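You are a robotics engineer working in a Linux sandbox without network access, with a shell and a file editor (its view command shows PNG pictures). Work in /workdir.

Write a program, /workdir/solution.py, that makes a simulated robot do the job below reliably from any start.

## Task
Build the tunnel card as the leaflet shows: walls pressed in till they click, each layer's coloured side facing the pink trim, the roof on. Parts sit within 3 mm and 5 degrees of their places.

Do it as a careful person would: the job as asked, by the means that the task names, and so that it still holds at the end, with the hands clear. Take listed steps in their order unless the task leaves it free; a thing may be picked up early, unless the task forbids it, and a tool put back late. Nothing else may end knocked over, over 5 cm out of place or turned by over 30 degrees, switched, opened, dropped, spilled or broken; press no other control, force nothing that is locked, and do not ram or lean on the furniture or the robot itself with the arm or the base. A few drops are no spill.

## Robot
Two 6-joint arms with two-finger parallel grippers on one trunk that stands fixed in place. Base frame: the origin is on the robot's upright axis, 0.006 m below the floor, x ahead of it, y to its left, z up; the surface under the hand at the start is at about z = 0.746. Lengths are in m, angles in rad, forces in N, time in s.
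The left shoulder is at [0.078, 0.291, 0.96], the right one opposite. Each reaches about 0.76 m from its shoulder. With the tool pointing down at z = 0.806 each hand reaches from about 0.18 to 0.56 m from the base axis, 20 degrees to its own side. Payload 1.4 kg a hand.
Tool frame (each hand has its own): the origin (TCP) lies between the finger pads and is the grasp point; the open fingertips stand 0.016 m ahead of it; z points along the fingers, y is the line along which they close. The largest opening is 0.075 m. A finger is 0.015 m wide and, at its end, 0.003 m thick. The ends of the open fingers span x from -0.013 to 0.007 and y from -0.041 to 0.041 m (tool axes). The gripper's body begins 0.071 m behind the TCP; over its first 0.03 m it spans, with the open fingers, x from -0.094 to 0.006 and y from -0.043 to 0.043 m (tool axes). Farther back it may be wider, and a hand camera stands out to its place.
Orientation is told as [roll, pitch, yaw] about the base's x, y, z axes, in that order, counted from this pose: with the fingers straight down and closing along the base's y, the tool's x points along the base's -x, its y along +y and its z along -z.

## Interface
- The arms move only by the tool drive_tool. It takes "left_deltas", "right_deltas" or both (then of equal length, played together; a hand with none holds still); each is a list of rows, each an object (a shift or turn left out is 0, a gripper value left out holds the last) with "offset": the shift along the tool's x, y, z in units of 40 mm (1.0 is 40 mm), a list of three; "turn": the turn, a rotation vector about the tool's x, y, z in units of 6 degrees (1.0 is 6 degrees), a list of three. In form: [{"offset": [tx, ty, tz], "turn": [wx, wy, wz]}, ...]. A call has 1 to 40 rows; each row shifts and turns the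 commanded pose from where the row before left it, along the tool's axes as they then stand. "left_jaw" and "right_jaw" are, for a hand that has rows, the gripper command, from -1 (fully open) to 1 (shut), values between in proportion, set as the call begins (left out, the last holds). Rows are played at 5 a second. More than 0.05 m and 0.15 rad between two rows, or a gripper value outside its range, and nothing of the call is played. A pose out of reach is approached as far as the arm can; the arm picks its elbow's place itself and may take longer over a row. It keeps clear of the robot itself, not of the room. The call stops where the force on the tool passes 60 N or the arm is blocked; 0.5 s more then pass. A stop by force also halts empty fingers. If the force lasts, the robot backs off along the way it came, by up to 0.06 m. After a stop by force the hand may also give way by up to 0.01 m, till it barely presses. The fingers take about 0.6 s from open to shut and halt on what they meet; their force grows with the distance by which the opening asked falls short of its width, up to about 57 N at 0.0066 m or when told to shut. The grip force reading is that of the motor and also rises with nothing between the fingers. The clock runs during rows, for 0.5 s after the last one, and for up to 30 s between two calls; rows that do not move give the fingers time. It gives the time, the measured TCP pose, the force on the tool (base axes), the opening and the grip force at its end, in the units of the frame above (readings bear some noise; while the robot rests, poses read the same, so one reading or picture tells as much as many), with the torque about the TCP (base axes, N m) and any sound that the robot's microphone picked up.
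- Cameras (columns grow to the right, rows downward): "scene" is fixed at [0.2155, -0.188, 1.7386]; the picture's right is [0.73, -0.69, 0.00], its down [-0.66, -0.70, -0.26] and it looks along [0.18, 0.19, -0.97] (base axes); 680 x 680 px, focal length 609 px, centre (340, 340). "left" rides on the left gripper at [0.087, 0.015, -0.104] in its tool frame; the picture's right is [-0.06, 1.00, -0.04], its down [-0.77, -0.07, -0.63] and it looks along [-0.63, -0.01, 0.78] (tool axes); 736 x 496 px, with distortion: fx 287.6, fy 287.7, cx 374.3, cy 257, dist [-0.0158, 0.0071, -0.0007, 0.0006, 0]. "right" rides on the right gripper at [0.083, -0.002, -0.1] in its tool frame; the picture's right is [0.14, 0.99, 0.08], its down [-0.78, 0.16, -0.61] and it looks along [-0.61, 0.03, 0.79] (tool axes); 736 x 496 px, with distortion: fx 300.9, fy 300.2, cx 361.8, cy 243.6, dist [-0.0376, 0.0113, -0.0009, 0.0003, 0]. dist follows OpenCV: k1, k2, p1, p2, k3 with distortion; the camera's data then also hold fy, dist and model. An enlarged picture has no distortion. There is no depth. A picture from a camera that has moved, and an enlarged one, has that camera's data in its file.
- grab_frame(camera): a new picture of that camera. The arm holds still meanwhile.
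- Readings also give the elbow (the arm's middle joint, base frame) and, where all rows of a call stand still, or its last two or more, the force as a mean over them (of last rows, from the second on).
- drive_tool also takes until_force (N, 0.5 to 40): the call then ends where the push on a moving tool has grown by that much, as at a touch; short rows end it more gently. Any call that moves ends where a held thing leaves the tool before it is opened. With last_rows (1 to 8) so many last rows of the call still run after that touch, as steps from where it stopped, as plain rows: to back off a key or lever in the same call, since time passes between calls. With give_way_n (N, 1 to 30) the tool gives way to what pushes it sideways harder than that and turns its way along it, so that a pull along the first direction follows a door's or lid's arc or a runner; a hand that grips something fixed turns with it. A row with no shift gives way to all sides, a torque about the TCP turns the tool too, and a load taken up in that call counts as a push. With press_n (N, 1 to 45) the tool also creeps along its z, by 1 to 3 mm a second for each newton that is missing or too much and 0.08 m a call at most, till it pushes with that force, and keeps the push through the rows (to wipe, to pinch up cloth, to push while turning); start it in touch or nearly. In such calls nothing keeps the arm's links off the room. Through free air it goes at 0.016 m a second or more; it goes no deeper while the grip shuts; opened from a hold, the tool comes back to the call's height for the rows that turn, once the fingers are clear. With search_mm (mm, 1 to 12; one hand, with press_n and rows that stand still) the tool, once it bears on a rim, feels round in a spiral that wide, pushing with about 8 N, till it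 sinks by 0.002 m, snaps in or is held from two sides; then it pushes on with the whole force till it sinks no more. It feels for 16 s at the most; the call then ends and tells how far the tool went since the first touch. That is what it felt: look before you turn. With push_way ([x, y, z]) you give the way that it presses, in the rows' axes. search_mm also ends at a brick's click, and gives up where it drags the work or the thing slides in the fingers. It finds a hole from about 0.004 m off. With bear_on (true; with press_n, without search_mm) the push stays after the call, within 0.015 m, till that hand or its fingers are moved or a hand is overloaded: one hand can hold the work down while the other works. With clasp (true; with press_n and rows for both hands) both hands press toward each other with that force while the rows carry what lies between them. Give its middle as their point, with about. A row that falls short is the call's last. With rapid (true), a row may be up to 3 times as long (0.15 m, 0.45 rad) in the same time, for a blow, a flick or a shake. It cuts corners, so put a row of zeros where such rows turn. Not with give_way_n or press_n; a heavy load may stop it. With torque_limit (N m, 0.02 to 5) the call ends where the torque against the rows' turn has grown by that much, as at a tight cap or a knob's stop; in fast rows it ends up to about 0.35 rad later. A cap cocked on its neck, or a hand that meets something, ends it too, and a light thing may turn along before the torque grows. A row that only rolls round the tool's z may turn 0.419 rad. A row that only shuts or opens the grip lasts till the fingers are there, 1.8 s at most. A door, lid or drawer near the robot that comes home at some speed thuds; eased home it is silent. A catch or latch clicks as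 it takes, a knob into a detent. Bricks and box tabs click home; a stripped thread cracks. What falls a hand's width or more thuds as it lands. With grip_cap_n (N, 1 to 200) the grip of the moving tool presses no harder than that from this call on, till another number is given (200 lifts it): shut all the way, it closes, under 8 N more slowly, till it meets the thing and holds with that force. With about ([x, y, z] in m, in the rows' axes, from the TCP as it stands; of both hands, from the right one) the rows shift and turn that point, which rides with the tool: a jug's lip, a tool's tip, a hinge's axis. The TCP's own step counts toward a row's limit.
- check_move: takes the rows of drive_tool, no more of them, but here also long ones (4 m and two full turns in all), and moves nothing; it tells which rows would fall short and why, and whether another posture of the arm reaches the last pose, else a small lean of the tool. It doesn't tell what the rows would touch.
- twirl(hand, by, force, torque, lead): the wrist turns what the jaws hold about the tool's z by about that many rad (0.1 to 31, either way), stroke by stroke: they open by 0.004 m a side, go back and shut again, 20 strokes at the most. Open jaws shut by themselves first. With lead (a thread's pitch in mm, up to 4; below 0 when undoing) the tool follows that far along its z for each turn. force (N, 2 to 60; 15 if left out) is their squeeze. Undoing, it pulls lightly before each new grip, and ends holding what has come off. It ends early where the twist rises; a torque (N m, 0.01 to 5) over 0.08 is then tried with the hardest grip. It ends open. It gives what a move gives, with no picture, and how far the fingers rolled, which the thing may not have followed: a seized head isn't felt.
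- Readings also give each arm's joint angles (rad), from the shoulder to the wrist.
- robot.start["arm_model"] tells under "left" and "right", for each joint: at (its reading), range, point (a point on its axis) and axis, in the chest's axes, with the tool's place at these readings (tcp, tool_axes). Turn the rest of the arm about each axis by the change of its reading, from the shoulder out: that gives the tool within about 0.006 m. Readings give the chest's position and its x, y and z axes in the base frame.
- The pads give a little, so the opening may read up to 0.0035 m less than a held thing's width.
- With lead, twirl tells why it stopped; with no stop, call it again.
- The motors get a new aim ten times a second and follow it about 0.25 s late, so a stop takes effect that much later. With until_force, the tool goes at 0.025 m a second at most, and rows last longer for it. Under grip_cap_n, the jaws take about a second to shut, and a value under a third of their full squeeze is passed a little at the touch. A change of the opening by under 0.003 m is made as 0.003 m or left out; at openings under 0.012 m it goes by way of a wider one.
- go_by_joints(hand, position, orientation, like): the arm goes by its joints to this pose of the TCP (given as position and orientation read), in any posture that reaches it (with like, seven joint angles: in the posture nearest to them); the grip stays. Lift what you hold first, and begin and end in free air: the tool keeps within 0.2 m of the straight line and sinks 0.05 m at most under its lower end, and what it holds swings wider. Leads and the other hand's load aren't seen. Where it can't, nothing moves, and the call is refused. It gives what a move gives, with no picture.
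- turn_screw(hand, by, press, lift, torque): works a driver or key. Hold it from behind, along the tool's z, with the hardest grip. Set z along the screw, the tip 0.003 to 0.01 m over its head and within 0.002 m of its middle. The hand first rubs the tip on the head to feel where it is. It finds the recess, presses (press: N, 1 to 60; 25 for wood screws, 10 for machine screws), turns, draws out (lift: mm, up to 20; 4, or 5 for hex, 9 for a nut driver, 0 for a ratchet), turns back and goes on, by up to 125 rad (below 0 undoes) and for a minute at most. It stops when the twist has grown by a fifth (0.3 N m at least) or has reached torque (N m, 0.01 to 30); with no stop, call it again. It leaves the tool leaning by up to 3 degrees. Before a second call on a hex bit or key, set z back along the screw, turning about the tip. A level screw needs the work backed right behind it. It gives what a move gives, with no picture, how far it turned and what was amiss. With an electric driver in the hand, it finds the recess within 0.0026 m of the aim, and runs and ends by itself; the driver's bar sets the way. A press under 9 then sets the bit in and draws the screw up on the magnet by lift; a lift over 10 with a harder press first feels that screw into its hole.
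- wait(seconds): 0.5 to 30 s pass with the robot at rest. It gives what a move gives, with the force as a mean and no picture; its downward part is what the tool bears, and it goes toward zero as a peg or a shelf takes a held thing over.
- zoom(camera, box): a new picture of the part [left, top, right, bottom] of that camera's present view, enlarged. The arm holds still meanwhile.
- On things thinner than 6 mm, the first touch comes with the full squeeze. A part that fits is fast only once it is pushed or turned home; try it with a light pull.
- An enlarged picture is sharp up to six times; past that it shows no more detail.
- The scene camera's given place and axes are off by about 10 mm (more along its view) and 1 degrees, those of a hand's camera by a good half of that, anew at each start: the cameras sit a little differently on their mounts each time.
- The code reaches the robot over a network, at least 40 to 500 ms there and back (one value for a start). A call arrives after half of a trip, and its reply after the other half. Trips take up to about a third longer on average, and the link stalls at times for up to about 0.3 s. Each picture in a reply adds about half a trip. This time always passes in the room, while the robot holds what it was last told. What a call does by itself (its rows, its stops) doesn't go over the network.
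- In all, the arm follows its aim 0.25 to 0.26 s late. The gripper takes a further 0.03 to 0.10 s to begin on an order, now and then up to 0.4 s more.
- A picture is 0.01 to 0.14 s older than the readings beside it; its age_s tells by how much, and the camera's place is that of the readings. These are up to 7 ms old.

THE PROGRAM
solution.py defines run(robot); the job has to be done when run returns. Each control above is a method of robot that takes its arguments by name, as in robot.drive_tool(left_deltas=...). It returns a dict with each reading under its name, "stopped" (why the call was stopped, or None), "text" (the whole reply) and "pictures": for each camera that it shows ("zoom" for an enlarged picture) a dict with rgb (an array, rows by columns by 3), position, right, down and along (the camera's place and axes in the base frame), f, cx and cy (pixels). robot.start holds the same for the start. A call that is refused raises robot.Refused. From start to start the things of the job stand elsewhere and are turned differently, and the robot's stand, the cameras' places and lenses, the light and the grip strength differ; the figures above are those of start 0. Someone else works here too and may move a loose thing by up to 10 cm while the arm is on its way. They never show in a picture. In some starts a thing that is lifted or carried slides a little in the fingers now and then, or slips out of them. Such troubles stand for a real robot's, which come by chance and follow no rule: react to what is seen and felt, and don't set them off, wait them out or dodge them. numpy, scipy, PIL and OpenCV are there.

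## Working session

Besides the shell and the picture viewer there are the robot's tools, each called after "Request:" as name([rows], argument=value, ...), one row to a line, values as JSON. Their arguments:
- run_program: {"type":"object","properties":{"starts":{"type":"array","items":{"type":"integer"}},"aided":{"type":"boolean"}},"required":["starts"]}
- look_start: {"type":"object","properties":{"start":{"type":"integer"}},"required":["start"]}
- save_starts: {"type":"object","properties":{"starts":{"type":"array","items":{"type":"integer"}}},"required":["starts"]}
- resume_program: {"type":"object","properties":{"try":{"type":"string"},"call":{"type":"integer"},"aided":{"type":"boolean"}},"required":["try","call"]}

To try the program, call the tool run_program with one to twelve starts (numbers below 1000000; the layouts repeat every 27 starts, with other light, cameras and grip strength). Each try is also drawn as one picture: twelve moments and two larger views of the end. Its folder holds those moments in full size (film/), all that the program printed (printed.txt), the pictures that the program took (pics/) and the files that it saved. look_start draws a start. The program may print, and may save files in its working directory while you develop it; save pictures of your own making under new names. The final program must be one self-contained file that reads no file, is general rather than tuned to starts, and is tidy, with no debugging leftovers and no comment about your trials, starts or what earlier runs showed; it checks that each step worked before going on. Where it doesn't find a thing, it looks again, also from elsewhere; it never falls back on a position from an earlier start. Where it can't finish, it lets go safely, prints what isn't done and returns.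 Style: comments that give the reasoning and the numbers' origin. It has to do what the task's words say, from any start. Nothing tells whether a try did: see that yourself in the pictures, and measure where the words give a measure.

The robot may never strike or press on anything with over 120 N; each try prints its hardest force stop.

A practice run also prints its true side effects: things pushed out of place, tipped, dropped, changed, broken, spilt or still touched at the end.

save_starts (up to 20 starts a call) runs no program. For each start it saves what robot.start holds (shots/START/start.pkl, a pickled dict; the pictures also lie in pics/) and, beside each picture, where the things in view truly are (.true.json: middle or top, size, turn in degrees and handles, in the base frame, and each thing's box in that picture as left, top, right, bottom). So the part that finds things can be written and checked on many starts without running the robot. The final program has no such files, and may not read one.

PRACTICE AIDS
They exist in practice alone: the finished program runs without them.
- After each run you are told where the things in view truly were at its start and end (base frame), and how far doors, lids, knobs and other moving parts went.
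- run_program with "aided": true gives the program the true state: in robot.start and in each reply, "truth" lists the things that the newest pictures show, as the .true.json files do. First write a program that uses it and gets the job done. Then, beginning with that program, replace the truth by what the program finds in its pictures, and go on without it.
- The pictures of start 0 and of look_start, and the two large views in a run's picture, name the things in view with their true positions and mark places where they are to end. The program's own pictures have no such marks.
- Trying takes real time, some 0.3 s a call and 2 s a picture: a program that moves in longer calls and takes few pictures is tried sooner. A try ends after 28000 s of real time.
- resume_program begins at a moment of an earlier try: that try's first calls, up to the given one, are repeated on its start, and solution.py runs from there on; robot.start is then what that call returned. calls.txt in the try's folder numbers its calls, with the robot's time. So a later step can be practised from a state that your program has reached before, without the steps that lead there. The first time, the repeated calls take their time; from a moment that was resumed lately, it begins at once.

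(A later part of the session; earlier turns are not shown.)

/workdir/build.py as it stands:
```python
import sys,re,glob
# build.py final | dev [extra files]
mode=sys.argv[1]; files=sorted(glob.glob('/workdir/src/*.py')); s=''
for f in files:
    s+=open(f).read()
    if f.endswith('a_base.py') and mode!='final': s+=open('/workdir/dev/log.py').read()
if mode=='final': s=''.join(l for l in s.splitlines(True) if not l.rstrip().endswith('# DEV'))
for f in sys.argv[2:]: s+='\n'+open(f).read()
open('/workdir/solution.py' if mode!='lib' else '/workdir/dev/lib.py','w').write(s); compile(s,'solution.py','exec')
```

View /workdir/m.png

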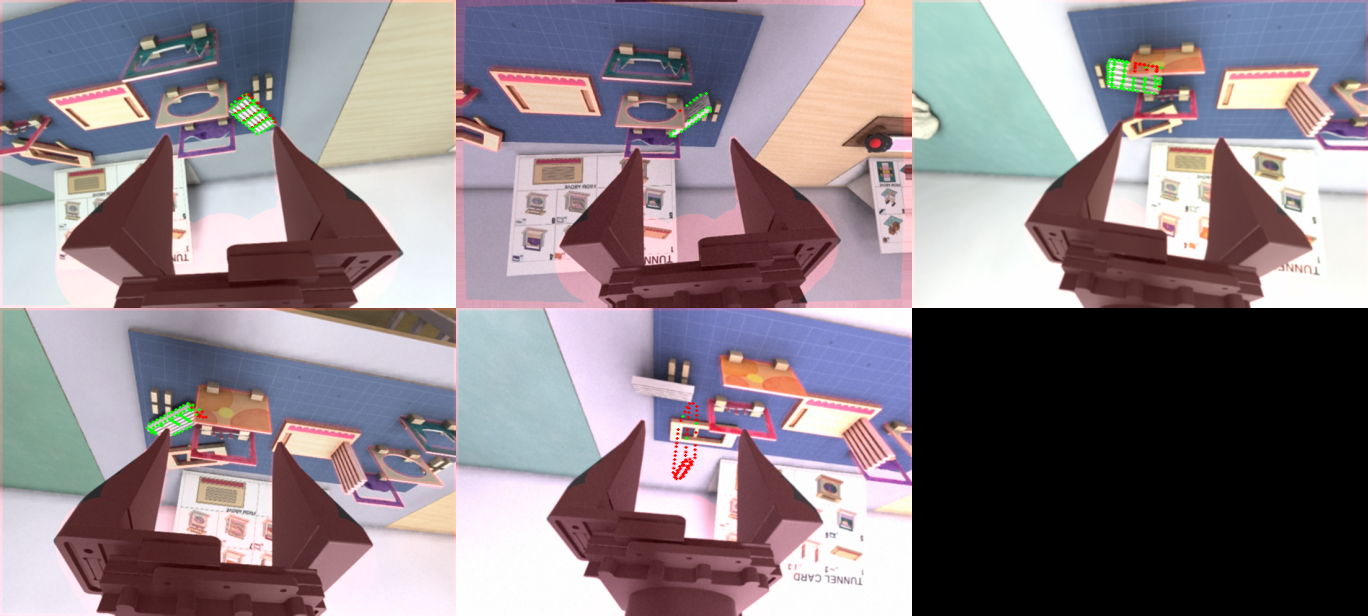

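```bash
cd /workdir && (cat dev/xdrop.py; echo "VICTIMS = ['roof']") > /tmp/x.py; python3 build.py dev /tmp/x.py
```

```text
(no output)
```

Request:
run_program(starts=[19,20,21,22,23,24], aided=true)

```text
start 19: the program ran to its end; ended at 747 s after 473 calls; force stops 0; side effects: none; picture: runs/103_start19/film.png
truly, at the start (base frame, m): orange sky layer middle [0.376, -0.235, 0.788], turned -85.0 degrees; purple hill layer middle [0.51, 0.158, 0.78], turned -85.0 degrees; teal tree layer middle [0.337, 0.142, 0.783], turned -85.0 degrees; pink tulip layer middle [0.46, -0.227, 0.786], turned -85.0 degrees; cream window layer middle [0.42, 0.15, 0.789], turned -85.0 degrees; tunnel card roof middle [0.552, -0.249, 0.757], turned -62.0 degrees; white grooved wall middle [0.43, 0.276, 0.795], turned 95.0 degrees; white grooved wall middle [0.426, -0.356, 0.795], turned 95.0 degrees; tunnel card base middle [0.44, -0.039, 0.749], turned -85.0 degrees; blue project board middle [0.438, -0.039, 0.748], turned -85.0 degrees; tunnel card leaflet middle [0.714, 0.107, 0.868], turned -86.0 degrees
truly, at the end (base frame, m): orange sky layer middle [0.467, -0.041, 0.8], turned -85.0 degrees; purple hill layer middle [0.458, -0.041, 0.792], turned -85.0 degrees; teal tree layer middle [0.449, -0.042, 0.795], turned -85.0 degrees; pink tulip layer middle [0.439, -0.043, 0.798], turned -85.0 degrees; cream window layer middle [0.428, -0.044, 0.8], turned -85.0 degrees; tunnel card roof middle [0.449, -0.042, 0.852], turned 95.0 degrees; white grooved wall middle [0.443, 0.02, 0.799], turned 95.0 degrees; white grooved wall middle [0.454, -0.105, 0.799], turned 95.0 degrees; tunnel card base middle [0.44, -0.043, 0.749], turned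 -85.0 degrees; blue project board middle [0.438, -0.039, 0.748], turned -85.0 degrees
Setback: dropped on purpose.
The tunnel card is built.

start 20: the program ran to its end; ended at 1443 s after 1218 calls; force stops 0; side effects: none; picture: runs/103_start20/film.png
truly, at the start (base frame, m): orange sky layer middle [0.419, -0.248, 0.799], turned -87.0 degrees; purple hill layer middle [0.565, 0.135, 0.792], turned -87.0 degrees; teal tree layer middle [0.393, 0.125, 0.794], turned -87.0 degrees; pink tulip layer middle [0.503, -0.243, 0.798], turned -87.0 degrees; cream window layer middle [0.478, 0.13, 0.8], turned -87.0 degrees; tunnel card roof middle [0.593, -0.267, 0.769], turned -87.0 degrees; white grooved wall middle [0.489, 0.254, 0.807], turned 93.0 degrees; white grooved wall middle [0.466, -0.369, 0.807], turned 93.0 degrees; tunnel card base middle [0.489, -0.057, 0.761], turned -87.0 degrees; blue project board middle [0.487, -0.057, 0.76], turned -87.0 degrees
truly, at the end (base frame, m): orange sky layer middle [0.498, -0.052, 0.811], turned -90.0 degrees; purple hill layer middle [0.488, -0.051, 0.804], turned -90.0 degrees; teal tree layer middle [0.479, -0.051, 0.806], turned -90.0 degrees; pink tulip layer middle [0.469, -0.052, 0.81], turned -90.0 degrees; cream window layer middle [0.459, -0.052, 0.812], turned -90.0 degrees; tunnel card roof middle [0.48, -0.05, 0.868], turned 90.0 degrees; white grooved wall middle [0.478, 0.011, 0.811], turned 90.0 degrees; white grooved wall middle [0.479, -0.113, 0.811], turned 91.0 degrees; tunnel card base middle [0.471, -0.051, 0.761], turned -90.0 degrees; blue project board middle [0.464, -0.055, 0.76], turned -90.0 degrees
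Setback: dropped on purpose.
Setback: the roof did not go in.
Setback: the roof did not go in.
Setback: the roof did not go in.
Setback: the roof did not go in.
Not built in: roof

start 21: the program ran to its end; ended at 730 s after 464 calls; force stops 0; side effects: none; picture: runs/103_start21/film.png
truly, at the start (base frame, m): orange sky layer middle [0.393, -0.326, 0.789], turned -89.0 degrees; purple hill layer middle [0.558, 0.05, 0.781], turned -89.0 degrees; teal tree layer middle [0.386, 0.048, 0.784], turned -89.0 degrees; pink tulip layer middle [0.479, -0.325, 0.787], turned -89.0 degrees; cream window layer middle [0.468, 0.049, 0.789], turned -89.0 degrees; tunnel card roof middle [0.56, -0.366, 0.758], turned -68.0 degrees; white grooved wall middle [0.487, 0.172, 0.796], turned 91.0 degrees; white grooved wall middle [0.436, -0.449, 0.796], turned 91.0 degrees; tunnel card base middle [0.474, -0.138, 0.75], turned -89.0 degrees; blue project board middle [0.472, -0.138, 0.749], turned -89.0 degrees
truly, at the end (base frame, m): orange sky layer middle [0.5, -0.139, 0.8], turned -89.0 degrees; purple hill layer middle [0.49, -0.139, 0.793], turned -89.0 degrees; teal tree layer middle [0.481, -0.139, 0.796], turned -89.0 degrees; pink tulip layer middle [0.471, -0.139, 0.799], turned -89.0 degrees; cream window layer middle [0.461, -0.139, 0.801], turned -89.0 degrees; tunnel card roof middle [0.506, -0.207, 0.834], turned 43.0 degrees; white grooved wall middle [0.48, -0.077, 0.8], turned 91.0 degrees; white grooved wall middle [0.482, -0.201, 0.8], turned 91.0 degrees; tunnel card base middle [0.473, -0.139, 0.75], turned -89.0 degrees; blue project board middle [0.472, -0.138, 0.749], turned -89.0 degrees; beech feed block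 middle [0.395, 0.636, 0.761], turned -132.0 degrees
Setback: dropped on purpose.
Setback: the roof is not to be found.
Setback: the roof is not to be found.
Setback: the roof is not to be found.
Setback: the roof is not to be found.
Not built in: roof

start 22: the program ran to its end; ended at 836 s after 505 calls; force stops 0; side effects: none; picture: runs/103_start22/film.png
truly, at the start (base frame, m): orange sky layer middle [0.411, -0.312, 0.788], turned -90.0 degrees; purple hill layer middle [0.576, 0.062, 0.781], turned -90.0 degrees; teal tree layer middle [0.404, 0.061, 0.783], turned -90.0 degrees; pink tulip layer middle [0.495, -0.312, 0.787], turned -90.0 degrees; cream window layer middle [0.487, 0.061, 0.789], turned -90.0 degrees; tunnel card roof middle [0.583, -0.341, 0.758], turned -90.0 degrees; white grooved wall middle [0.507, 0.184, 0.796], turned 90.0 degrees; white grooved wall middle [0.451, -0.435, 0.796], turned 90.0 degrees; tunnel card base middle [0.491, -0.125, 0.75], turned -90.0 degrees; blue project board middle [0.489, -0.125, 0.749], turned -90.0 degrees
truly, at the end (base frame, m): orange sky layer middle [0.517, -0.126, 0.8], turned -90.0 degrees; purple hill layer middle [0.506, -0.126, 0.793], turned -90.0 degrees; teal tree layer middle [0.497, -0.126, 0.795], turned -90.0 degrees; pink tulip layer middle [0.487, -0.126, 0.799], turned -90.0 degrees; cream window layer middle [0.478, -0.127, 0.801], turned -90.0 degrees; tunnel card roof middle [0.498, -0.126, 0.851], turned -90.0 degrees; white grooved wall middle [0.497, -0.064, 0.8], turned 89.0 degrees; white grooved wall middle [0.497, -0.188, 0.8], turned 90.0 degrees; tunnel card base middle [0.489, -0.126, 0.75], turned -90.0 degrees; blue project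 board middle [0.489, -0.126, 0.749], turned -90.0 degrees
Setback: dropped on purpose.
The tunnel card is built.

start 23: the program ran to its end; ended at 1779 s after 1290 calls; force stops 0; side effects: tunnel roof was dropped, not set down; picture: runs/103_start23/film.png
truly, at the start (base frame, m): orange sky layer middle [0.37, -0.154, 0.781], turned -87.0 degrees; purple hill layer middle [0.514, 0.219, 0.774], turned -87.0 degrees; teal tree layer middle [0.346, 0.21, 0.777], turned -87.0 degrees; pink tulip layer middle [0.451, -0.15, 0.78], turned -87.0 degrees; cream window layer middle [0.428, 0.214, 0.782], turned -87.0 degrees; tunnel card roof middle [0.546, -0.182, 0.752], turned 92.0 degrees; white grooved wall middle [0.454, 0.336, 0.789], turned 92.0 degrees; white grooved wall middle [0.414, -0.272, 0.789], turned 93.0 degrees; tunnel card base middle [0.439, 0.032, 0.744], turned -87.0 degrees; blue project board middle [0.437, 0.032, 0.743], turned -87.0 degrees
truly, at the end (base frame, m): orange sky layer middle [0.441, 0.024, 0.793], turned -89.0 degrees; purple hill layer middle [0.432, 0.025, 0.786], turned -89.0 degrees; teal tree layer middle [0.423, 0.024, 0.788], turned -89.0 degrees; pink tulip layer middle [0.413, 0.024, 0.792], turned -89.0 degrees; cream window layer middle [0.404, 0.024, 0.794], turned -89.0 degrees; tunnel card roof middle [0.318, 0.036, 0.744], turned 91.0 degrees; white grooved wall middle [0.421, 0.084, 0.793], turned 91.0 degrees; white grooved wall middle [0.424, -0.036, 0.793], turned 91.0 degrees; tunnel card base middle [0.415, 0.024, 0.744], turned -89.0 degrees; blue project board middle [0.401, 0.031, 0.743], turned -93.0 degrees
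Setback: dropped on purpose.
Setback: the roof did not go in.
Setback: the roof did not go in.
Setback: the roof did not go in.
Setback: the roof did not go in.
Not built in: roof

start 24: the program ran to its end; ended at 881 s after 646 calls; force stops 0; side effects: none; picture: runs/103_start24/film.png
truly, at the start (base frame, m): orange sky layer middle [0.414, -0.203, 0.8], turned -93.0 degrees; purple hill layer middle [0.602, 0.166, 0.792], turned -93.0 degrees; teal tree layer middle [0.428, 0.174, 0.795], turned -93.0 degrees; pink tulip layer middle [0.5, -0.207, 0.799], turned -93.0 degrees; cream window layer middle [0.511, 0.17, 0.801], turned -93.0 degrees; tunnel card roof middle [0.596, -0.242, 0.769], turned -139.0 degrees; white grooved wall middle [0.538, 0.292, 0.807], turned 87.0 degrees; white grooved wall middle [0.462, -0.301, 0.807], turned -87.0 degrees; tunnel card base middle [0.506, -0.019, 0.761], turned -93.0 degrees; blue project board middle [0.504, -0.018, 0.76], turned -93.0 degrees
truly, at the end (base frame, m): orange sky layer middle [0.506, -0.033, 0.812], turned -98.0 degrees; purple hill layer middle [0.497, -0.031, 0.804], turned -98.0 degrees; teal tree layer middle [0.487, -0.03, 0.807], turned -98.0 degrees; pink tulip layer middle [0.477, -0.029, 0.81], turned -98.0 degrees; cream window layer middle [0.468, -0.028, 0.812], turned -98.0 degrees; tunnel card roof middle [0.487, -0.031, 0.863], turned -98.0 degrees; white grooved wall middle [0.496, 0.031, 0.811], turned 82.0 degrees; white grooved wall middle [0.478, -0.092, 0.811], turned -98.0 degrees; tunnel card base middle [0.479, -0.029, 0.761], turned -98.0 degrees; blue project board middle [0.485, -0.019, 0.76], turned -90.0 degrees
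Setback: dropped on purpose.
The tunnel card is built.
```

```bash
cd /workdir && cat build.py && wc -l src/*.py && cat src/i_job.py
```

```text
import sys,re,glob
# build.py final | dev [extra files]
mode=sys.argv[1]; files=sorted(glob.glob('/workdir/src/*.py')); s=''
for f in files:
    s+=open(f).read()
    if f.endswith('a_base.py') and mode!='final': s+=open('/workdir/dev/log.py').read()
if mode=='final': s=''.join(l for l in s.splitlines(True) if not l.rstrip().endswith('# DEV'))
for f in sys.argv[2:]: s+='\n'+open(f).read()
open('/workdir/solution.py' if mode!='lib' else '/workdir/dev/lib.py','w').write(s); compile(s,'solution.py','exec')
   78 src/a_base.py
   45 src/b_shapes.py
  128 src/c_kit.py
  344 src/d_vision.py
  233 src/e_arm.py
  249 src/f_cell.py
  247 src/g_find.py
  130 src/h_plan.py
  544 src/i_job.py
 1998 total


# ---------------------------------------------------------------------------------------------
# Handling the parts
# ---------------------------------------------------------------------------------------------

def pinch_on(arm):
    """The tool's pose on the held part, which can slide and swivel between the pads but stays
    flat against them."""
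    meant = arm.held.grasp.T
    return stepped(meant, step_between(arm.held.T @ meant, arm.tool()) * [1, 0, 1, 0, 1, 0])


def hold(arm, part, grasp):
    """Note that the fingers have shut on the part."""
    arm.held, arm.width, part.arm, part.grasp = part, grasp.width, arm, grasp
    arm.grip = inverse(pinch_on(arm))
    part.T = arm.tool() @ arm.grip


def gripping(arm):
    """The pads give, so the opening reads up to a millimetre or two less than the part is wide."""
    width = arm.width * arm.cell.scale
    return max(width - 3.5, 0.9) < arm.opening() < width + 2


def check_hold(arm):
    if not gripping(arm):
        raise Trouble(f"the {arm.held.name} is not in the fingers")


def close_in(arm, T):
    """From the approach, bring the open fingers round a thing and shut them."""
    arm.move(shifted(T, 0.6 * (approach(T) - T)[:3, 3]), T, pace=8)
    arm.settle(T)
    if abs(step_between(T, arm.tool())[1]) > 3 or arm.pushed():
        arm.move(approach(T), pace=8)
        raise Trouble(f"the {arm.name} hand does not get to its grasp")
    arm.set_jaws(0)
    LOG('closed', arm.opening(), SIX(inverse(T) @ arm.tool()))  # DEV


def take(cell, part, arm, grasp, P):
    """Take the part, which lies at P, and lift it clear of its stand."""
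    part.T = P
    cell.travel(arm, approach(P @ grasp.T), gape(grasp))
    if not still_there(cell, part, [cell.glance(arm)]):
        raise Trouble(f"the {part.name} has been moved")
    T = part.T @ grasp.T
    close_in(arm, T)
    hold(arm, part, grasp)
    arm.move(shifted(T, LIFT * UP), pace=6)
    # The board is loose, and would be dragged along by a part that has jammed in it.
    if (arm.tool() - T)[2, 3] < LIFT / 2 and cell.state[arm.name + "_force"][2] < -5:
        arm.move(T, pace=6)
        let_go(arm)
        raise Trouble(f"the {part.name} sticks in its stand")
    check_hold(arm)


def draw_nearer(cell, arm):
    """Draw the arm's end of the board nearer by the empty stand of its wall. The hand swings
    about the board's other end, which thus stays put; the board's middle moves under 2 cm."""
    x, y = WALL_STANDS[cell.arms.index(arm)]
    T = min((pose((x - 13.5, y, 21), pointing(tilt, 0)) for tilt in range(0, 50, 10)),
            key=lambda T: effort(cell, arm, [T, approach(T)], 53) + T[2, 2] * 5)
    park(cell, cell.other(arm))
    cell.travel(arm, approach(T), 53)
    cell.glance(arm)
    close_in(arm, T)
    cell.draws += 1
    start, pivot = arm.tool(), pose((0, -y, 0))

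    def swing(mm):
        return turned(pivot, UP * mm / (2 * y)) @ inverse(pivot)

    # The wrist gives by centimetres before the board slides, so the pull grows bit by bit.
    for _ in range(10):
        step = step_between(arm.tool(), swing(38) @ start)
        if (start - arm.tool())[0, 3] < 31:
            step *= min(10 / np.linalg.norm(step), 1)
            arm.move(stepped(arm.tool(), step), pace=5, nudge=True)
            LOG('  draw', SIX(inverse(start) @ arm.tool()), cell.state[arm.name + '_force'], cell.state[arm.name + '_wrist_torque'])  # DEV
    arm.move(arm.tool(), pace=5)
    arm.set_jaws(53)
    cell.stand = inverse(swing((start - arm.tool())[0, 3])) @ cell.stand
    arm.move(shifted(arm.tool(), 30 * UP), shifted(arm.tool(), 60 * UP), pace=8)
    look_around(cell)


def let_go(arm):
    """Open a little, and least between the layers; then draw the fingers off."""
    part, arm.held = arm.held, None
    arm.set_jaws(arm.width + (4 if part.kind == "layer" else 8))
    T = arm.tool()
    arm.move(shifted(T, 12 * upward(T)), approach(T), pace=8, nudge=True)


def watch(cell, arm, views):
    """Measure in pictures from both hands where the held part and the tunnel are."""
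    part, pictures = arm.held, list(views.values())
    check_hold(arm)
    if not measure_tunnel(cell, pictures):
        return False
    pinch, results = pinch_on(arm), []
    bends = hanging(pinch[:3, 3]) if part.kind == "layer" else rigid
    for mm, degrees, searches in ((4, 2, 5), (7, 4, 5), (14, 10, 10)):
        part.expect(arm.tool() @ inverse(pinch), (mm, 0.5, mm), (0.5, degrees, 0.5), pinch, bends)
        found = locate(part, pictures, cell.bodies(), cell.random, 0.86, searches)
        results.append((found - mm / 200, part.T, part.bend))       # a small slip is likelier
        if best(results)[0] > 0.76:
            break
    _, part.T, part.bend = best(results)
    found = refine(cell, pictures, part)
    for each, view in views.items():
        cell.pin(each, view.T)
    DEV['bend'] = part.bend @ part.bend  # DEV
    # It is the foot that has to go in, so a bent layer is given the pose of its foot.
    left, right = part.bent(np.array([(0, LAYER_WIDTH / 2, 0), (0, -LAYER_WIDTH / 2, 0)]))
    part.expect(part.T @ pose((left + right) / 2, UP * (right - left)[0] / LAYER_WIDTH), 1, 1)
    LOG('watch', part.name, found, SIX(inverse(mouth(cell, part)) @ part.T), 'slid', SIX(inverse(arm.tool() @ arm.grip) @ part.T), 'base', SIX(cell.base.T)[[0, 1, 5]], 'bend', DEV['bend'])  # DEV
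    SNAP('watch ' + part.name, pictures, cell.bodies())  # DEV
    return found > 0.58


def close_ups(cell, part):
    """Enlarged pictures of the part and what is under it, from hands that have moved
    little since they last saw the board."""
    zone = carry(part.T, np.r_[part.shape.hull, part.shape.hull - 22 * UP])
    views = {arm: cell.photograph(arm.name, arm.camera(), zone) for arm in cell.arms}
    for arm, view in views.items():
        view.expect(view.T, 0.7, 0.25)
        found = fit([view], cell.bodies(), [cell.board, cell.base, *cell.built()[:2]], [view])
        # From close by the fit can slip by a groove; then it finds under 0.56 of the edges.
        if found["all"] < 0.6:
            view.T = best([(0.6, view.T), (cell.find_parts(view), view.T)])[1]
        cell.pin(arm, view.T)
    return views


def remeasure_grip(cell, arm, glances=None):
    if not (glances and watch(cell, arm, glances)):
        # The near camera sees little but the tunnel, so the far one tells first if that has crept.
        # If it hangs on the layer, no more can be measured till both have been lowered again.
        flat = measure_tunnel(cell, [cell.glance(cell.other(arm))])
        if flat and not watch(cell, arm, close_ups(cell, arm.held)):
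            raise Trouble(f"the {arm.held.name} is not to be seen in the fingers")
    arm.grip = inverse(arm.tool()) @ arm.held.T


def hand_over(cell, giver, place, grasp):
    part, taker = giver.held, cell.other(giver)
    cell.travel(giver, place @ inverse(giver.grip))
    view = look_from(cell, taker, carry(place, 50 * UP), 300, 35, -55 * taker.side)
    remeasure_grip(cell, giver, {taker: view, giver: cell.glance(giver)})
    T = part.T @ grasp.T
    cell.travel(taker, approach(T), gape(grasp))
    cell.glance(taker)
    close_in(taker, T)
    given = part.grasp
    hold(taker, part, grasp)
    if not gripping(taker):
        hold(giver, part, given)
        raise Trouble(f"the {taker.name} hand has missed the {part.name}")
    part.handover = None
    let_go(giver)
    check_hold(taker)
    park(cell, giver)


def mouth(cell, part):
    """The pose at which the part's foot is just about to enter its slot, grooves or pockets."""
    return shifted(cell.seat(part), part.rim * UP)


def depth(cell, part):
    return -step_between(mouth(cell, part), part.T)[2]


def steer(arm, goal, down, gain, pace=4):
    """Lower the held part, and take away a share of its error beside the goal's upright line.
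    Gives its new step from the goal."""
    off = step_between(goal, arm.tool() @ arm.grip)
    off = np.r_[off[:2] * (1 - gain), off[2] - down, off[3:] * (1 - gain)]
    arm.move(stepped(goal, off) @ inverse(arm.grip), pace=pace, nudge=True)
    check_hold(arm)
    return step_between(goal, arm.held.T)


def foot_errors(part, off):
    """How far a small step takes each point of the part's foot."""
    return off[:3] + np.cross(off[3:], part.shape.hull[part.shape.hull[:, 2] == 0])


def entered(cell, part, within=3):
    """Whether all of the part's foot lies below the rim, and in the right opening."""
    errors = foot_errors(part, step_between(mouth(cell, part), part.T))
    return errors[:, 2].max() < -2 and np.abs(errors[:, :2]).max() < within


def peck(arm, goal):
    """Lower the part in small steps, steering it over its opening. The joints stick and slip by
    about as much as the parts have play, so it may land on the rim. Then it lags behind or,
    if it is a layer, bows and skids aside, and the push is taken off it again."""
    part, waited = arm.held, 0
    off = step_between(goal, part.T)
    aim = off[2]
    while off[2] > (-6 if part.kind == "layer" else -3.5):
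        miss = (np.abs(foot_errors(part, off)).max(0)[:2] / part.play).max()
        wait = miss > 1 + max(off[2] - 2, 0) and off[2] > 0.8 and waited < 5
        down = 0 if wait else max(1.6, off[2] - 4)
        off = steer(arm, goal, down, 0.7 if off[2] > 0.3 else 0.2)
        aim, waited = off[2] if off[2] > 1.2 else aim - down, waited + wait
        LOG('  peck', round(aim, 1), off / [1, 1, 1, DEG, DEG, DEG], arm.cell.state[arm.name + '_force'])  # DEV
        if (aim < -3 and off[2] - aim > 3.5) or (off[2] < 0 and abs(off[0]) > 2.3) \
                or arm.cell.state[arm.name + "_force"][2] > 9:
            return arm.move(shifted(goal, (off[2] + 1) * UP) @ inverse(arm.grip), pace=4)


def over_mouth(cell, arm, *heights):
    """The tool's poses that hold the part so high over its opening, as far as they are in reach."""
    poses = [shifted(mouth(cell, arm.held), height * UP) @ inverse(arm.grip) for height in heights]
    return [T for T in poses if arm.joints_for(T)[1] > 3]


def slide_tunnel(cell, arm):
    """Slide a tunnel that has crept out of the other arm's reach back to the middle of the board,
    and a little further that arm's way. It is gripped by the front and back of a wall."""
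    wall = cell.parts[cell.arms.index(arm)]
    T = min((wall.T @ pose((0, 0, 92), pointing(tilt, -90 * arm.side)) for tilt in range(0, 60, 10)),
            key=lambda T: effort(cell, arm, [T, approach(T)], 70))
    cell.travel(arm, approach(T), 70)
    measure_tunnel(cell, [cell.glance(arm)])
    close_in(arm, T)
    slide = pose((-20, 0, 0), -3 * DEG * arm.side * UP) @ inverse(levelled(cell.base.T))
    goal = slide @ arm.tool()
    arm.move(goal, pace=4, nudge=True)
    arm.settle(goal)
    for body in [cell.base] + cell.built():
        body.T = slide @ body.T
    arm.set_jaws(70)
    arm.move(shifted(goal, 12 * UP), approach(goal), pace=8)


def bring_over(cell, arm):
    """Carry the held part over its place, and set the other hand up to watch."""
    part, observer = arm.held, cell.other(arm)
    for _ in range(3):
        if not over_mouth(cell, arm, 16) and part.kind != "wall":
            park(cell, arm)
            slide_tunnel(cell, observer)
            park(cell, observer)
        poses = over_mouth(cell, arm, 28, 22, 16, 12)
        if not poses:
            break
        cell.travel(arm, poses[0])
        check_hold(arm)
        target = mouth(cell, part)[:3, 3] * [1, 1, 0.8] + 15 * UP
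        view = look_from(cell, observer, target, 280, 35, 55 * arm.side)
        remeasure_grip(cell, arm, {observer: view, arm: cell.glance(arm)})
        if np.linalg.norm(step_between(mouth(cell, part), part.T)[:2]) < 15:
            return
        park(cell, observer)
    raise Trouble(f"the {part.name} can't be brought over its place")


def thread(cell, arm):
    """Start the held part in. After a miss it is lifted off again: rubbing it about on the rim
    would only drag the loose base along. So would a stretched arm that falls short of its aim."""
    part = arm.held
    for attempt in range(12):
        for T in over_mouth(cell, arm, 7):
            arm.move(T, pace=5, nudge=True)
            remeasure_grip(cell, arm)
        if not over_mouth(cell, arm, 7):
            raise Trouble(f"the base has crept out of the {arm.name} arm's reach")
        # If the pictures mislead by a few tenths, aiming a little beside the mark makes up for it.
        scatter = cell.random.normal(size=6) * min(attempt, 6) * [0.08, 0.08, 0, 0, 0, 0.001]
        peck(arm, stepped(mouth(cell, part), scatter))
        if entered(cell, part) and watch(cell, arm, close_ups(cell, part)) and entered(cell, part):
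            LOG('IN', part.name, attempt)  # DEV
            return
        arm.move(shifted(arm.tool(), 8 * UP), pace=5, nudge=True)
    raise Trouble(f"the {part.name} did not go in")


def lower(arm, goal):
    """Line the held layer up and lower it to the goal. Tells whether it got there: where it
    catches, the tool lags behind its steps or skids aside as the card begins to bow."""
    off = step_between(goal, arm.held.T)
    for _ in range(4):
        if abs(off[0]) > 0.8 or off[1] > 0.4:
            off = steer(arm, goal, 0, 0.7)
    lag = -1        # the joints' friction swallows some of the first step
    DEV['trace'] = []  # DEV
    while off[2] > 2:
        before, off = off, steer(arm, goal, 3, 0.4)
        lag = 0.8 * lag + off[2] - before[2] + 3
        DEV['trace'].append('%.0f:%.1f,%.1f,%.1f' % (off[2] + goal[2, 3] - 12, off[0], off[1], lag))  # DEV
        if lag > 3.5 or arm.pushed() or abs(off[0]) > max(2.3, abs(before[0])):
            return False
    return True


def rock_up(arm, rise):
    """Raise a part that has caught, rocking it within its plane to work its corners loose.
    The first strokes do little but take the strain out of the arm."""
    part = arm.held
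    goal = part.T[2, 3] + rise
    for _ in range(int(rise / 3) + 6):
        if part.T[2, 3] < goal:
            stroke = [shifted(part.T @ pose(turn=(roll, 0, 0)), up * UP) @ inverse(arm.grip)
                      for roll, up in ((0, 1.5), (-0.03, 2), (0.03, 2.5), (0, 3))]
            arm.move(*stroke, pace=10, nudge=True)
            LOG('  rock', part.T[2, 3] - 12)  # DEV


def slide_down(cell, arm):
    """Guide a layer down its grooves for as far as the hand has room: a drop of 25 mm is
    enough to bow it and knock a wall loose. The layers' left edges are the rougher ones, so they
    are run down the right wall. Where one catches all the same, it is raised and lined up anew."""
    part = arm.held
    height = next((h for h in range(3, 50, 2) if 7 > effort(
        cell, arm, [shifted(cell.seat(part), h * UP) @ inverse(arm.grip)], 3, ignore=[part])), 52)
    for attempt in range(12):
        hold(arm, part, part.grasp)
        goal = cell.seat(part) @ pose((0, -0.6, height))
        if lower(arm, goal):
            LOG('SLID', part.name, attempt, height, *DEV['trace'])  # DEV
            return
        LOG('CAUGHT', part.name, attempt, cell.state[arm.name + '_force'], *DEV['trace'])  # DEV
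        # A corner can stick so that the light tunnel comes up too. That does no harm as long as
        # the other corner stays in its groove, so the layer is raised but little.
        rock_up(arm, np.clip(depth(cell, part) - 5, 2, 5))
        remeasure_grip(cell, arm)
        if not entered(cell, part, GROOVE_PITCH / 2):
            rock_up(arm, 3)
            thread(cell, arm)


def press(cell, arm, part, T):
    """With the tool stopped at T, push ever harder: a wall till it clicks (push fits take 38 N at
    most), a layer lightly. If the fingers slide or the part gives way, that is the end of it."""
    force, clicks, strayed = 0, cell.clicks, 0
    while cell.clicks == clicks and force < (45 if part.kind == "wall" else 6) and strayed < 12:
        force += 3
        strayed = arm.bear_down(T, part.T[:3, 3] if arm.held else carry(T, 16 * UP),
                                (force - 1.5, force))
        LOG('  press', force, strayed, cell.state[arm.name + '_force'])  # DEV
    arm.bear_down(T, T[:3, 3], np.linspace(force, 0, 8)[1:])
    part.clicked |= cell.clicks > clicks
    LOG('PRESSED', part.name, force, strayed, cell.clicks - clicks)  # DEV


def push_on_top(cell, arm, part):
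    """Press a part that the fingers can't hold well enough with their shut tips."""
    T = part.T @ part.grasp.T
    while cell.clearance(arm, T, 0) < 0:
        T = shifted(T, UP)
    cell.travel(arm, shifted(T, 12 * UP), 0)
    arm.settle(shifted(T, 3 * UP))
    press(cell, arm, part, shifted(T, (cell.seat(part) - part.T)[2, 3] * UP))
    arm.move(shifted(T, 12 * UP), approach(T), pace=8)


def loosen(cell, arm, part):
    """A layer that has caught and cocked jams like a drawer, and pushing only buckles it. So it is
    taken again, raised a little, set straight and guided past that spot."""
    T = part.T @ part.grasp.T
    cell.travel(arm, approach(T), gape(part.grasp))
    close_in(arm, T)
    hold(arm, part, part.grasp)
    if gripping(arm):
        height = min(step_between(cell.seat(part), part.T)[2], part.rim - 12)
        arm.move(shifted(cell.seat(part), (height + 6) * UP) @ inverse(arm.grip), pace=3, nudge=True)
        slide_down(cell, arm)
    LOG('LOOSEN', part.name, SIX(inverse(cell.seat(part)) @ part.T))  # DEV
    let_go(arm)


def face_tunnel(cell):
    for arm in cell.arms:
        park(cell, arm)
    for arm in cell.arms:
        look_from(cell, arm, carry(cell.base.T, 80 * UP), 300, 35, -55 * arm.side)


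def find_at_seat(cell, part):
    """Look for a part that was let go, at its seat and all along its way there."""
    glances = [cell.glance(arm) for arm in cell.arms]
    part.T = cell.seat(part)
    measure_tunnel(cell, glances)
    views, bends = [], slotted if part.kind == "layer" else rigid
    for part.T in (cell.seat(part), mouth(cell, part)):
        views += close_ups(cell, part).values()
        results = []
        for height in range(0, part.rim + 4, 8):
            # The less of it is in, the more it can lean. At its seat, fewer of its edges stand out.
            part.expect(shifted(cell.seat(part), height * UP), (0.6, 0.7, 2.5),
                        0.6 + height / part.rim, bends=bends)
            found = locate(part, views, cell.bodies(), cell.random, 0.85, 2 if height else 4)
            results.append((found + 0.05 * (height == 0), part.T, part.bend))
        part.expect(best(results)[1], 1, 1, bends=bends)
        part.bend = best(results)[2]
        found = refine(cell, views, part)
        LOG('  scan', np.array([r[0] for r in results]))  # DEV
        if found > 0.82:
            break
    LOG('PLACED', part.name, found, SIX(inverse(cell.base.T @ part.place) @ part.T), 'base', SIX(cell.base.T)[[0, 1, 5]], 'bow', carry(inverse(cell.seat(part)) @ part.T, part.bent(np.array([(0, 0, 45.)])))[0, 0])  # DEV
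    SNAP('placed ' + part.name, views, cell.bodies())  # DEV
    return found > 0.55


def send_home(cell, part):
    """See that a part that is started in has gone all the way, and help it if it has not."""
    for attempt in range(15):
        seen = find_at_seat(cell, part)
        # A pop does not tell which wall has come unclicked, so both are seen to first.
        if cell.popped:
            for wall in cell.parts[:2]:
                wall.placed = wall.clicked = cell.popped = False
            return face_tunnel(cell)
        if not (seen and entered(cell, part, GROOVE_PITCH / 2)):
            raise Trouble(f"the {part.name} is not in its place")
        arm, height = part.arm, step_between(cell.seat(part), part.T)[2]
        # Half the 3 mm that are allowed is aimed at, and a little more is settled for later.
        leeway = min(1.5 + 0.15 * attempt, 2.5)
        # A click may go unheard, but it also shows: before it, a wall stands 1.4 mm higher.
        if height < (0.6 if part.kind == "wall" and not part.clicked else leeway):
            part.placed = True
            return
        if part.kind == "roof":
            break
        if part.kind == "layer" and \
                cell.clearance(arm, part.T @ part.grasp.T, 23, ignore=[part]) > 1:
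            loosen(cell, arm, part)
        else:
            push_on_top(cell, arm, part)
    raise Trouble(f"the {part.name} does not go home")


def install(cell, part):
    """Take the part from wherever it is now and build it in."""
    held = any(arm.held for arm in cell.arms)
    if not held and (part.kind == "roof" or not entered(cell, part, GROOVE_PITCH / 2)):
        cost, way, part.handover = plan(cell, part)
        # So high a cost means that the arm would be within a centimetre of its full stretch.
        # Two draws keep the board within the 5 cm by which it may be out of place.
        while cost > 10 + 2 * cell.draws - part.setbacks and cell.draws < 2 and part.T[0, 3] > 50 \
                and part.kind != "wall":
            draw_nearer(cell, cell.arms[int(part.T[1, 3] < 0)])
            cost, way, part.handover = plan(cell, part)
        if way is None:
            raise Trouble(f"the {part.name} can't be taken where it is")
        park(cell, cell.other(way[0]))
        take(cell, part, *way)
    if part.handover and part.arm.held:
        hand_over(cell, part.arm, *part.handover)
    arm = part.arm
    if arm.held:
        bring_over(cell, arm)
        thread(cell, arm)
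        if part.kind != "layer":
            press(cell, arm, part, shifted(cell.seat(part), UP) @ inverse(arm.grip))
        elif part.name != "purple layer":
            slide_down(cell, arm)
        let_go(arm)
    send_home(cell, part)


def recover(cell, part):
    """After a mishap: get the hands clear and see where the part is now."""
    part.setbacks += 1
    for arm in cell.arms:
        if arm.held and (arm is not part.arm or not gripping(arm) or entered(cell, part)):
            let_go(arm)
    over_seat = np.linalg.norm(step_between(mouth(cell, part), part.T)[:2]) < 20
    if any(arm.held for arm in cell.arms):
        rock_up(part.arm, 8 + over_seat * depth(cell, part))
        return park(cell, cell.other(part.arm))
    cell.robot.grab_frame(camera="scene")  # DEV
    if over_seat:
        face_tunnel(cell)
        if find_at_seat(cell, part):
            return
    for arm in cell.arms:
        park(cell, arm)
    seek(cell, part)


def set_down(cell, arm):
    """Put the held part on the nearest free spot of the board."""
    part = arm.held
    spots = [shifted(levelled(part.T), (x, y, 4) - part.T[:3, 3] * [1, 1, 0])
             for x, y in product(range(-120, 121, 20), range(-280, 281, 20))]
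    for spot in sorted(spots, key=lambda spot: np.linalg.norm((spot - part.T)[:3, 3])):
        T = spot @ inverse(arm.grip)
        if effort(cell, arm, [T], 75, grip=(part, arm.grip)) < 10:
            cell.travel(arm, T)
            arm.move(shifted(T, -4 * UP), pace=2)
            break
    let_go(arm)


def persist(cell, task, *arguments, remedy=None):
    """Do a task, five times at the most, with a remedy after each mishap. Tells whether it worked."""
    for attempt in range(5):
        try:
            if attempt and remedy:
                remedy(cell, *arguments)
            task(cell, *arguments)
            return True
        except (Trouble, cell.robot.Refused) as trouble:
            LOG('TROUBLE', trouble)  # DEV
            print(f"Setback: {trouble}.")
        # Something unseen is in the way by then, and more tries would only ram it.
        if cell.jolts > 2:
            break
    return False


def build(cell):
    going = persist(cell, survey)
    # There are eight parts, but the walls come up again whenever one of them has popped out.
    for _ in range(20):
        missing = [part for part in cell.parts if not part.placed]
        going = going and missing and persist(cell, install, missing[0], remedy=recover)
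    for arm in sorted(cell.arms, key=lambda arm: arm.held is not None):
        if arm.held and not persist(cell, set_down, arm):
            persist(cell, lambda _: let_go(arm))
        persist(cell, park, arm)
    if missing:
        print("Not built in:", ", ".join(part.name for part in missing))
    else:
        print("The tunnel card is built.")


def run(robot):
    robot = Spy(robot)  # DEV
    cell = Cell(robot)
    DEV['cell'] = cell  # DEV
    try: return build(cell)  # DEV
    except Exception: LOG(traceback.format_exc()); return print(traceback.format_exc()[-200:])  # DEV
    build(cell)
```

```bash
cd /workdir && python3 build.py final && wc solution.py && awk 'length>100 {print FILENAME": "FNR": "length": "$0}' src/*.py | grep -v '# DEV$'
```

```text
 1959 12927 94850 solution.py
src/c_kit.py: 85: 102:             for a, b in (((-44, 77), (44, 77)), ((-50.5, 50), (-50.5, 70)), ((50.5, 50), (50.5, 70))):
src/d_vision.py: 279: 101:         chosen = np.searchsorted(weight, np.arange(0, len(weight) - 0.5, max(len(weight) / most, 1)))
src/e_arm.py: 129: 105:         return np.maximum(low, low - 1.1 * self.errors[1]), np.minimum(high, high - 1.1 * self.errors[1])
src/e_arm.py: 164: 101:                                          "turn": (step[3:] / (6 * DEG)).tolist()} for step in steps]}
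src/f_cell.py: 79: 102:         T, pivots, axes = stepped(foot @ T, arm.errors[3]), carry(foot, pivots), axes @ foot[:3, :3].T
src/f_cell.py: 139: 102:             step = self.random.normal(size=6) * [1, 1, 1, .002, .002, .002] * min(len(results) / 3, 5)
src/g_find.py: 50: 107:             "layer": (layer_shape(None), layer_grasps(), SLOT_FLOOR + WALL_HEIGHT - BASE_TOP, (0.45, 1.2)),
src/g_find.py: 69: 102:                     ((-20, 80, 430, 15, -30, 110), (0, 200, 380, 5, 0, 90), (0, 30, 360, 25, -70, 70),
src/g_find.py: 79: 102:     layers = [Part("layer", "layer", (*stand, 0), (SLOT_X, -0.3, BASE_TOP)) for stand in LAYER_STANDS]
src/g_find.py: 167: 106:         samples.append(view.rgb[at][facing & ~hidden(points, eye, cell.bodies()) & (view.usable[at] > 0)])
src/g_find.py: 175: 112:         slack = ((0.4, 1.5, 0.3), (0.2, 1.5, 0.3)) if part.kind == "layer" else ((1.5, 1.5, 0.4), (0.5, 0.5, 1))
src/h_plan.py: 105: 102:             ends = [[arm.balls(T, gape(g)) for T in (P @ g.T, approach(P @ g.T))] for arm, g in hands]
src/h_plan.py: 126: 105:         place = None if grasp is None else meeting_place(cell, part, arm, way[2], cell.other(arm), grasp)
src/i_job.py: 230: 101:     T = min((wall.T @ pose((0, 0, 92), pointing(tilt, -90 * arm.side)) for tilt in range(0, 60, 10)),
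src/i_job.py: 375: 101:         arm.move(shifted(cell.seat(part), (height + 6) * UP) @ inverse(arm.grip), pace=3, nudge=True)
src/i_job.py: 506: 102:     """Do a task, five times at the most, with a remedy after each mishap. Tells whether it worked."""
```

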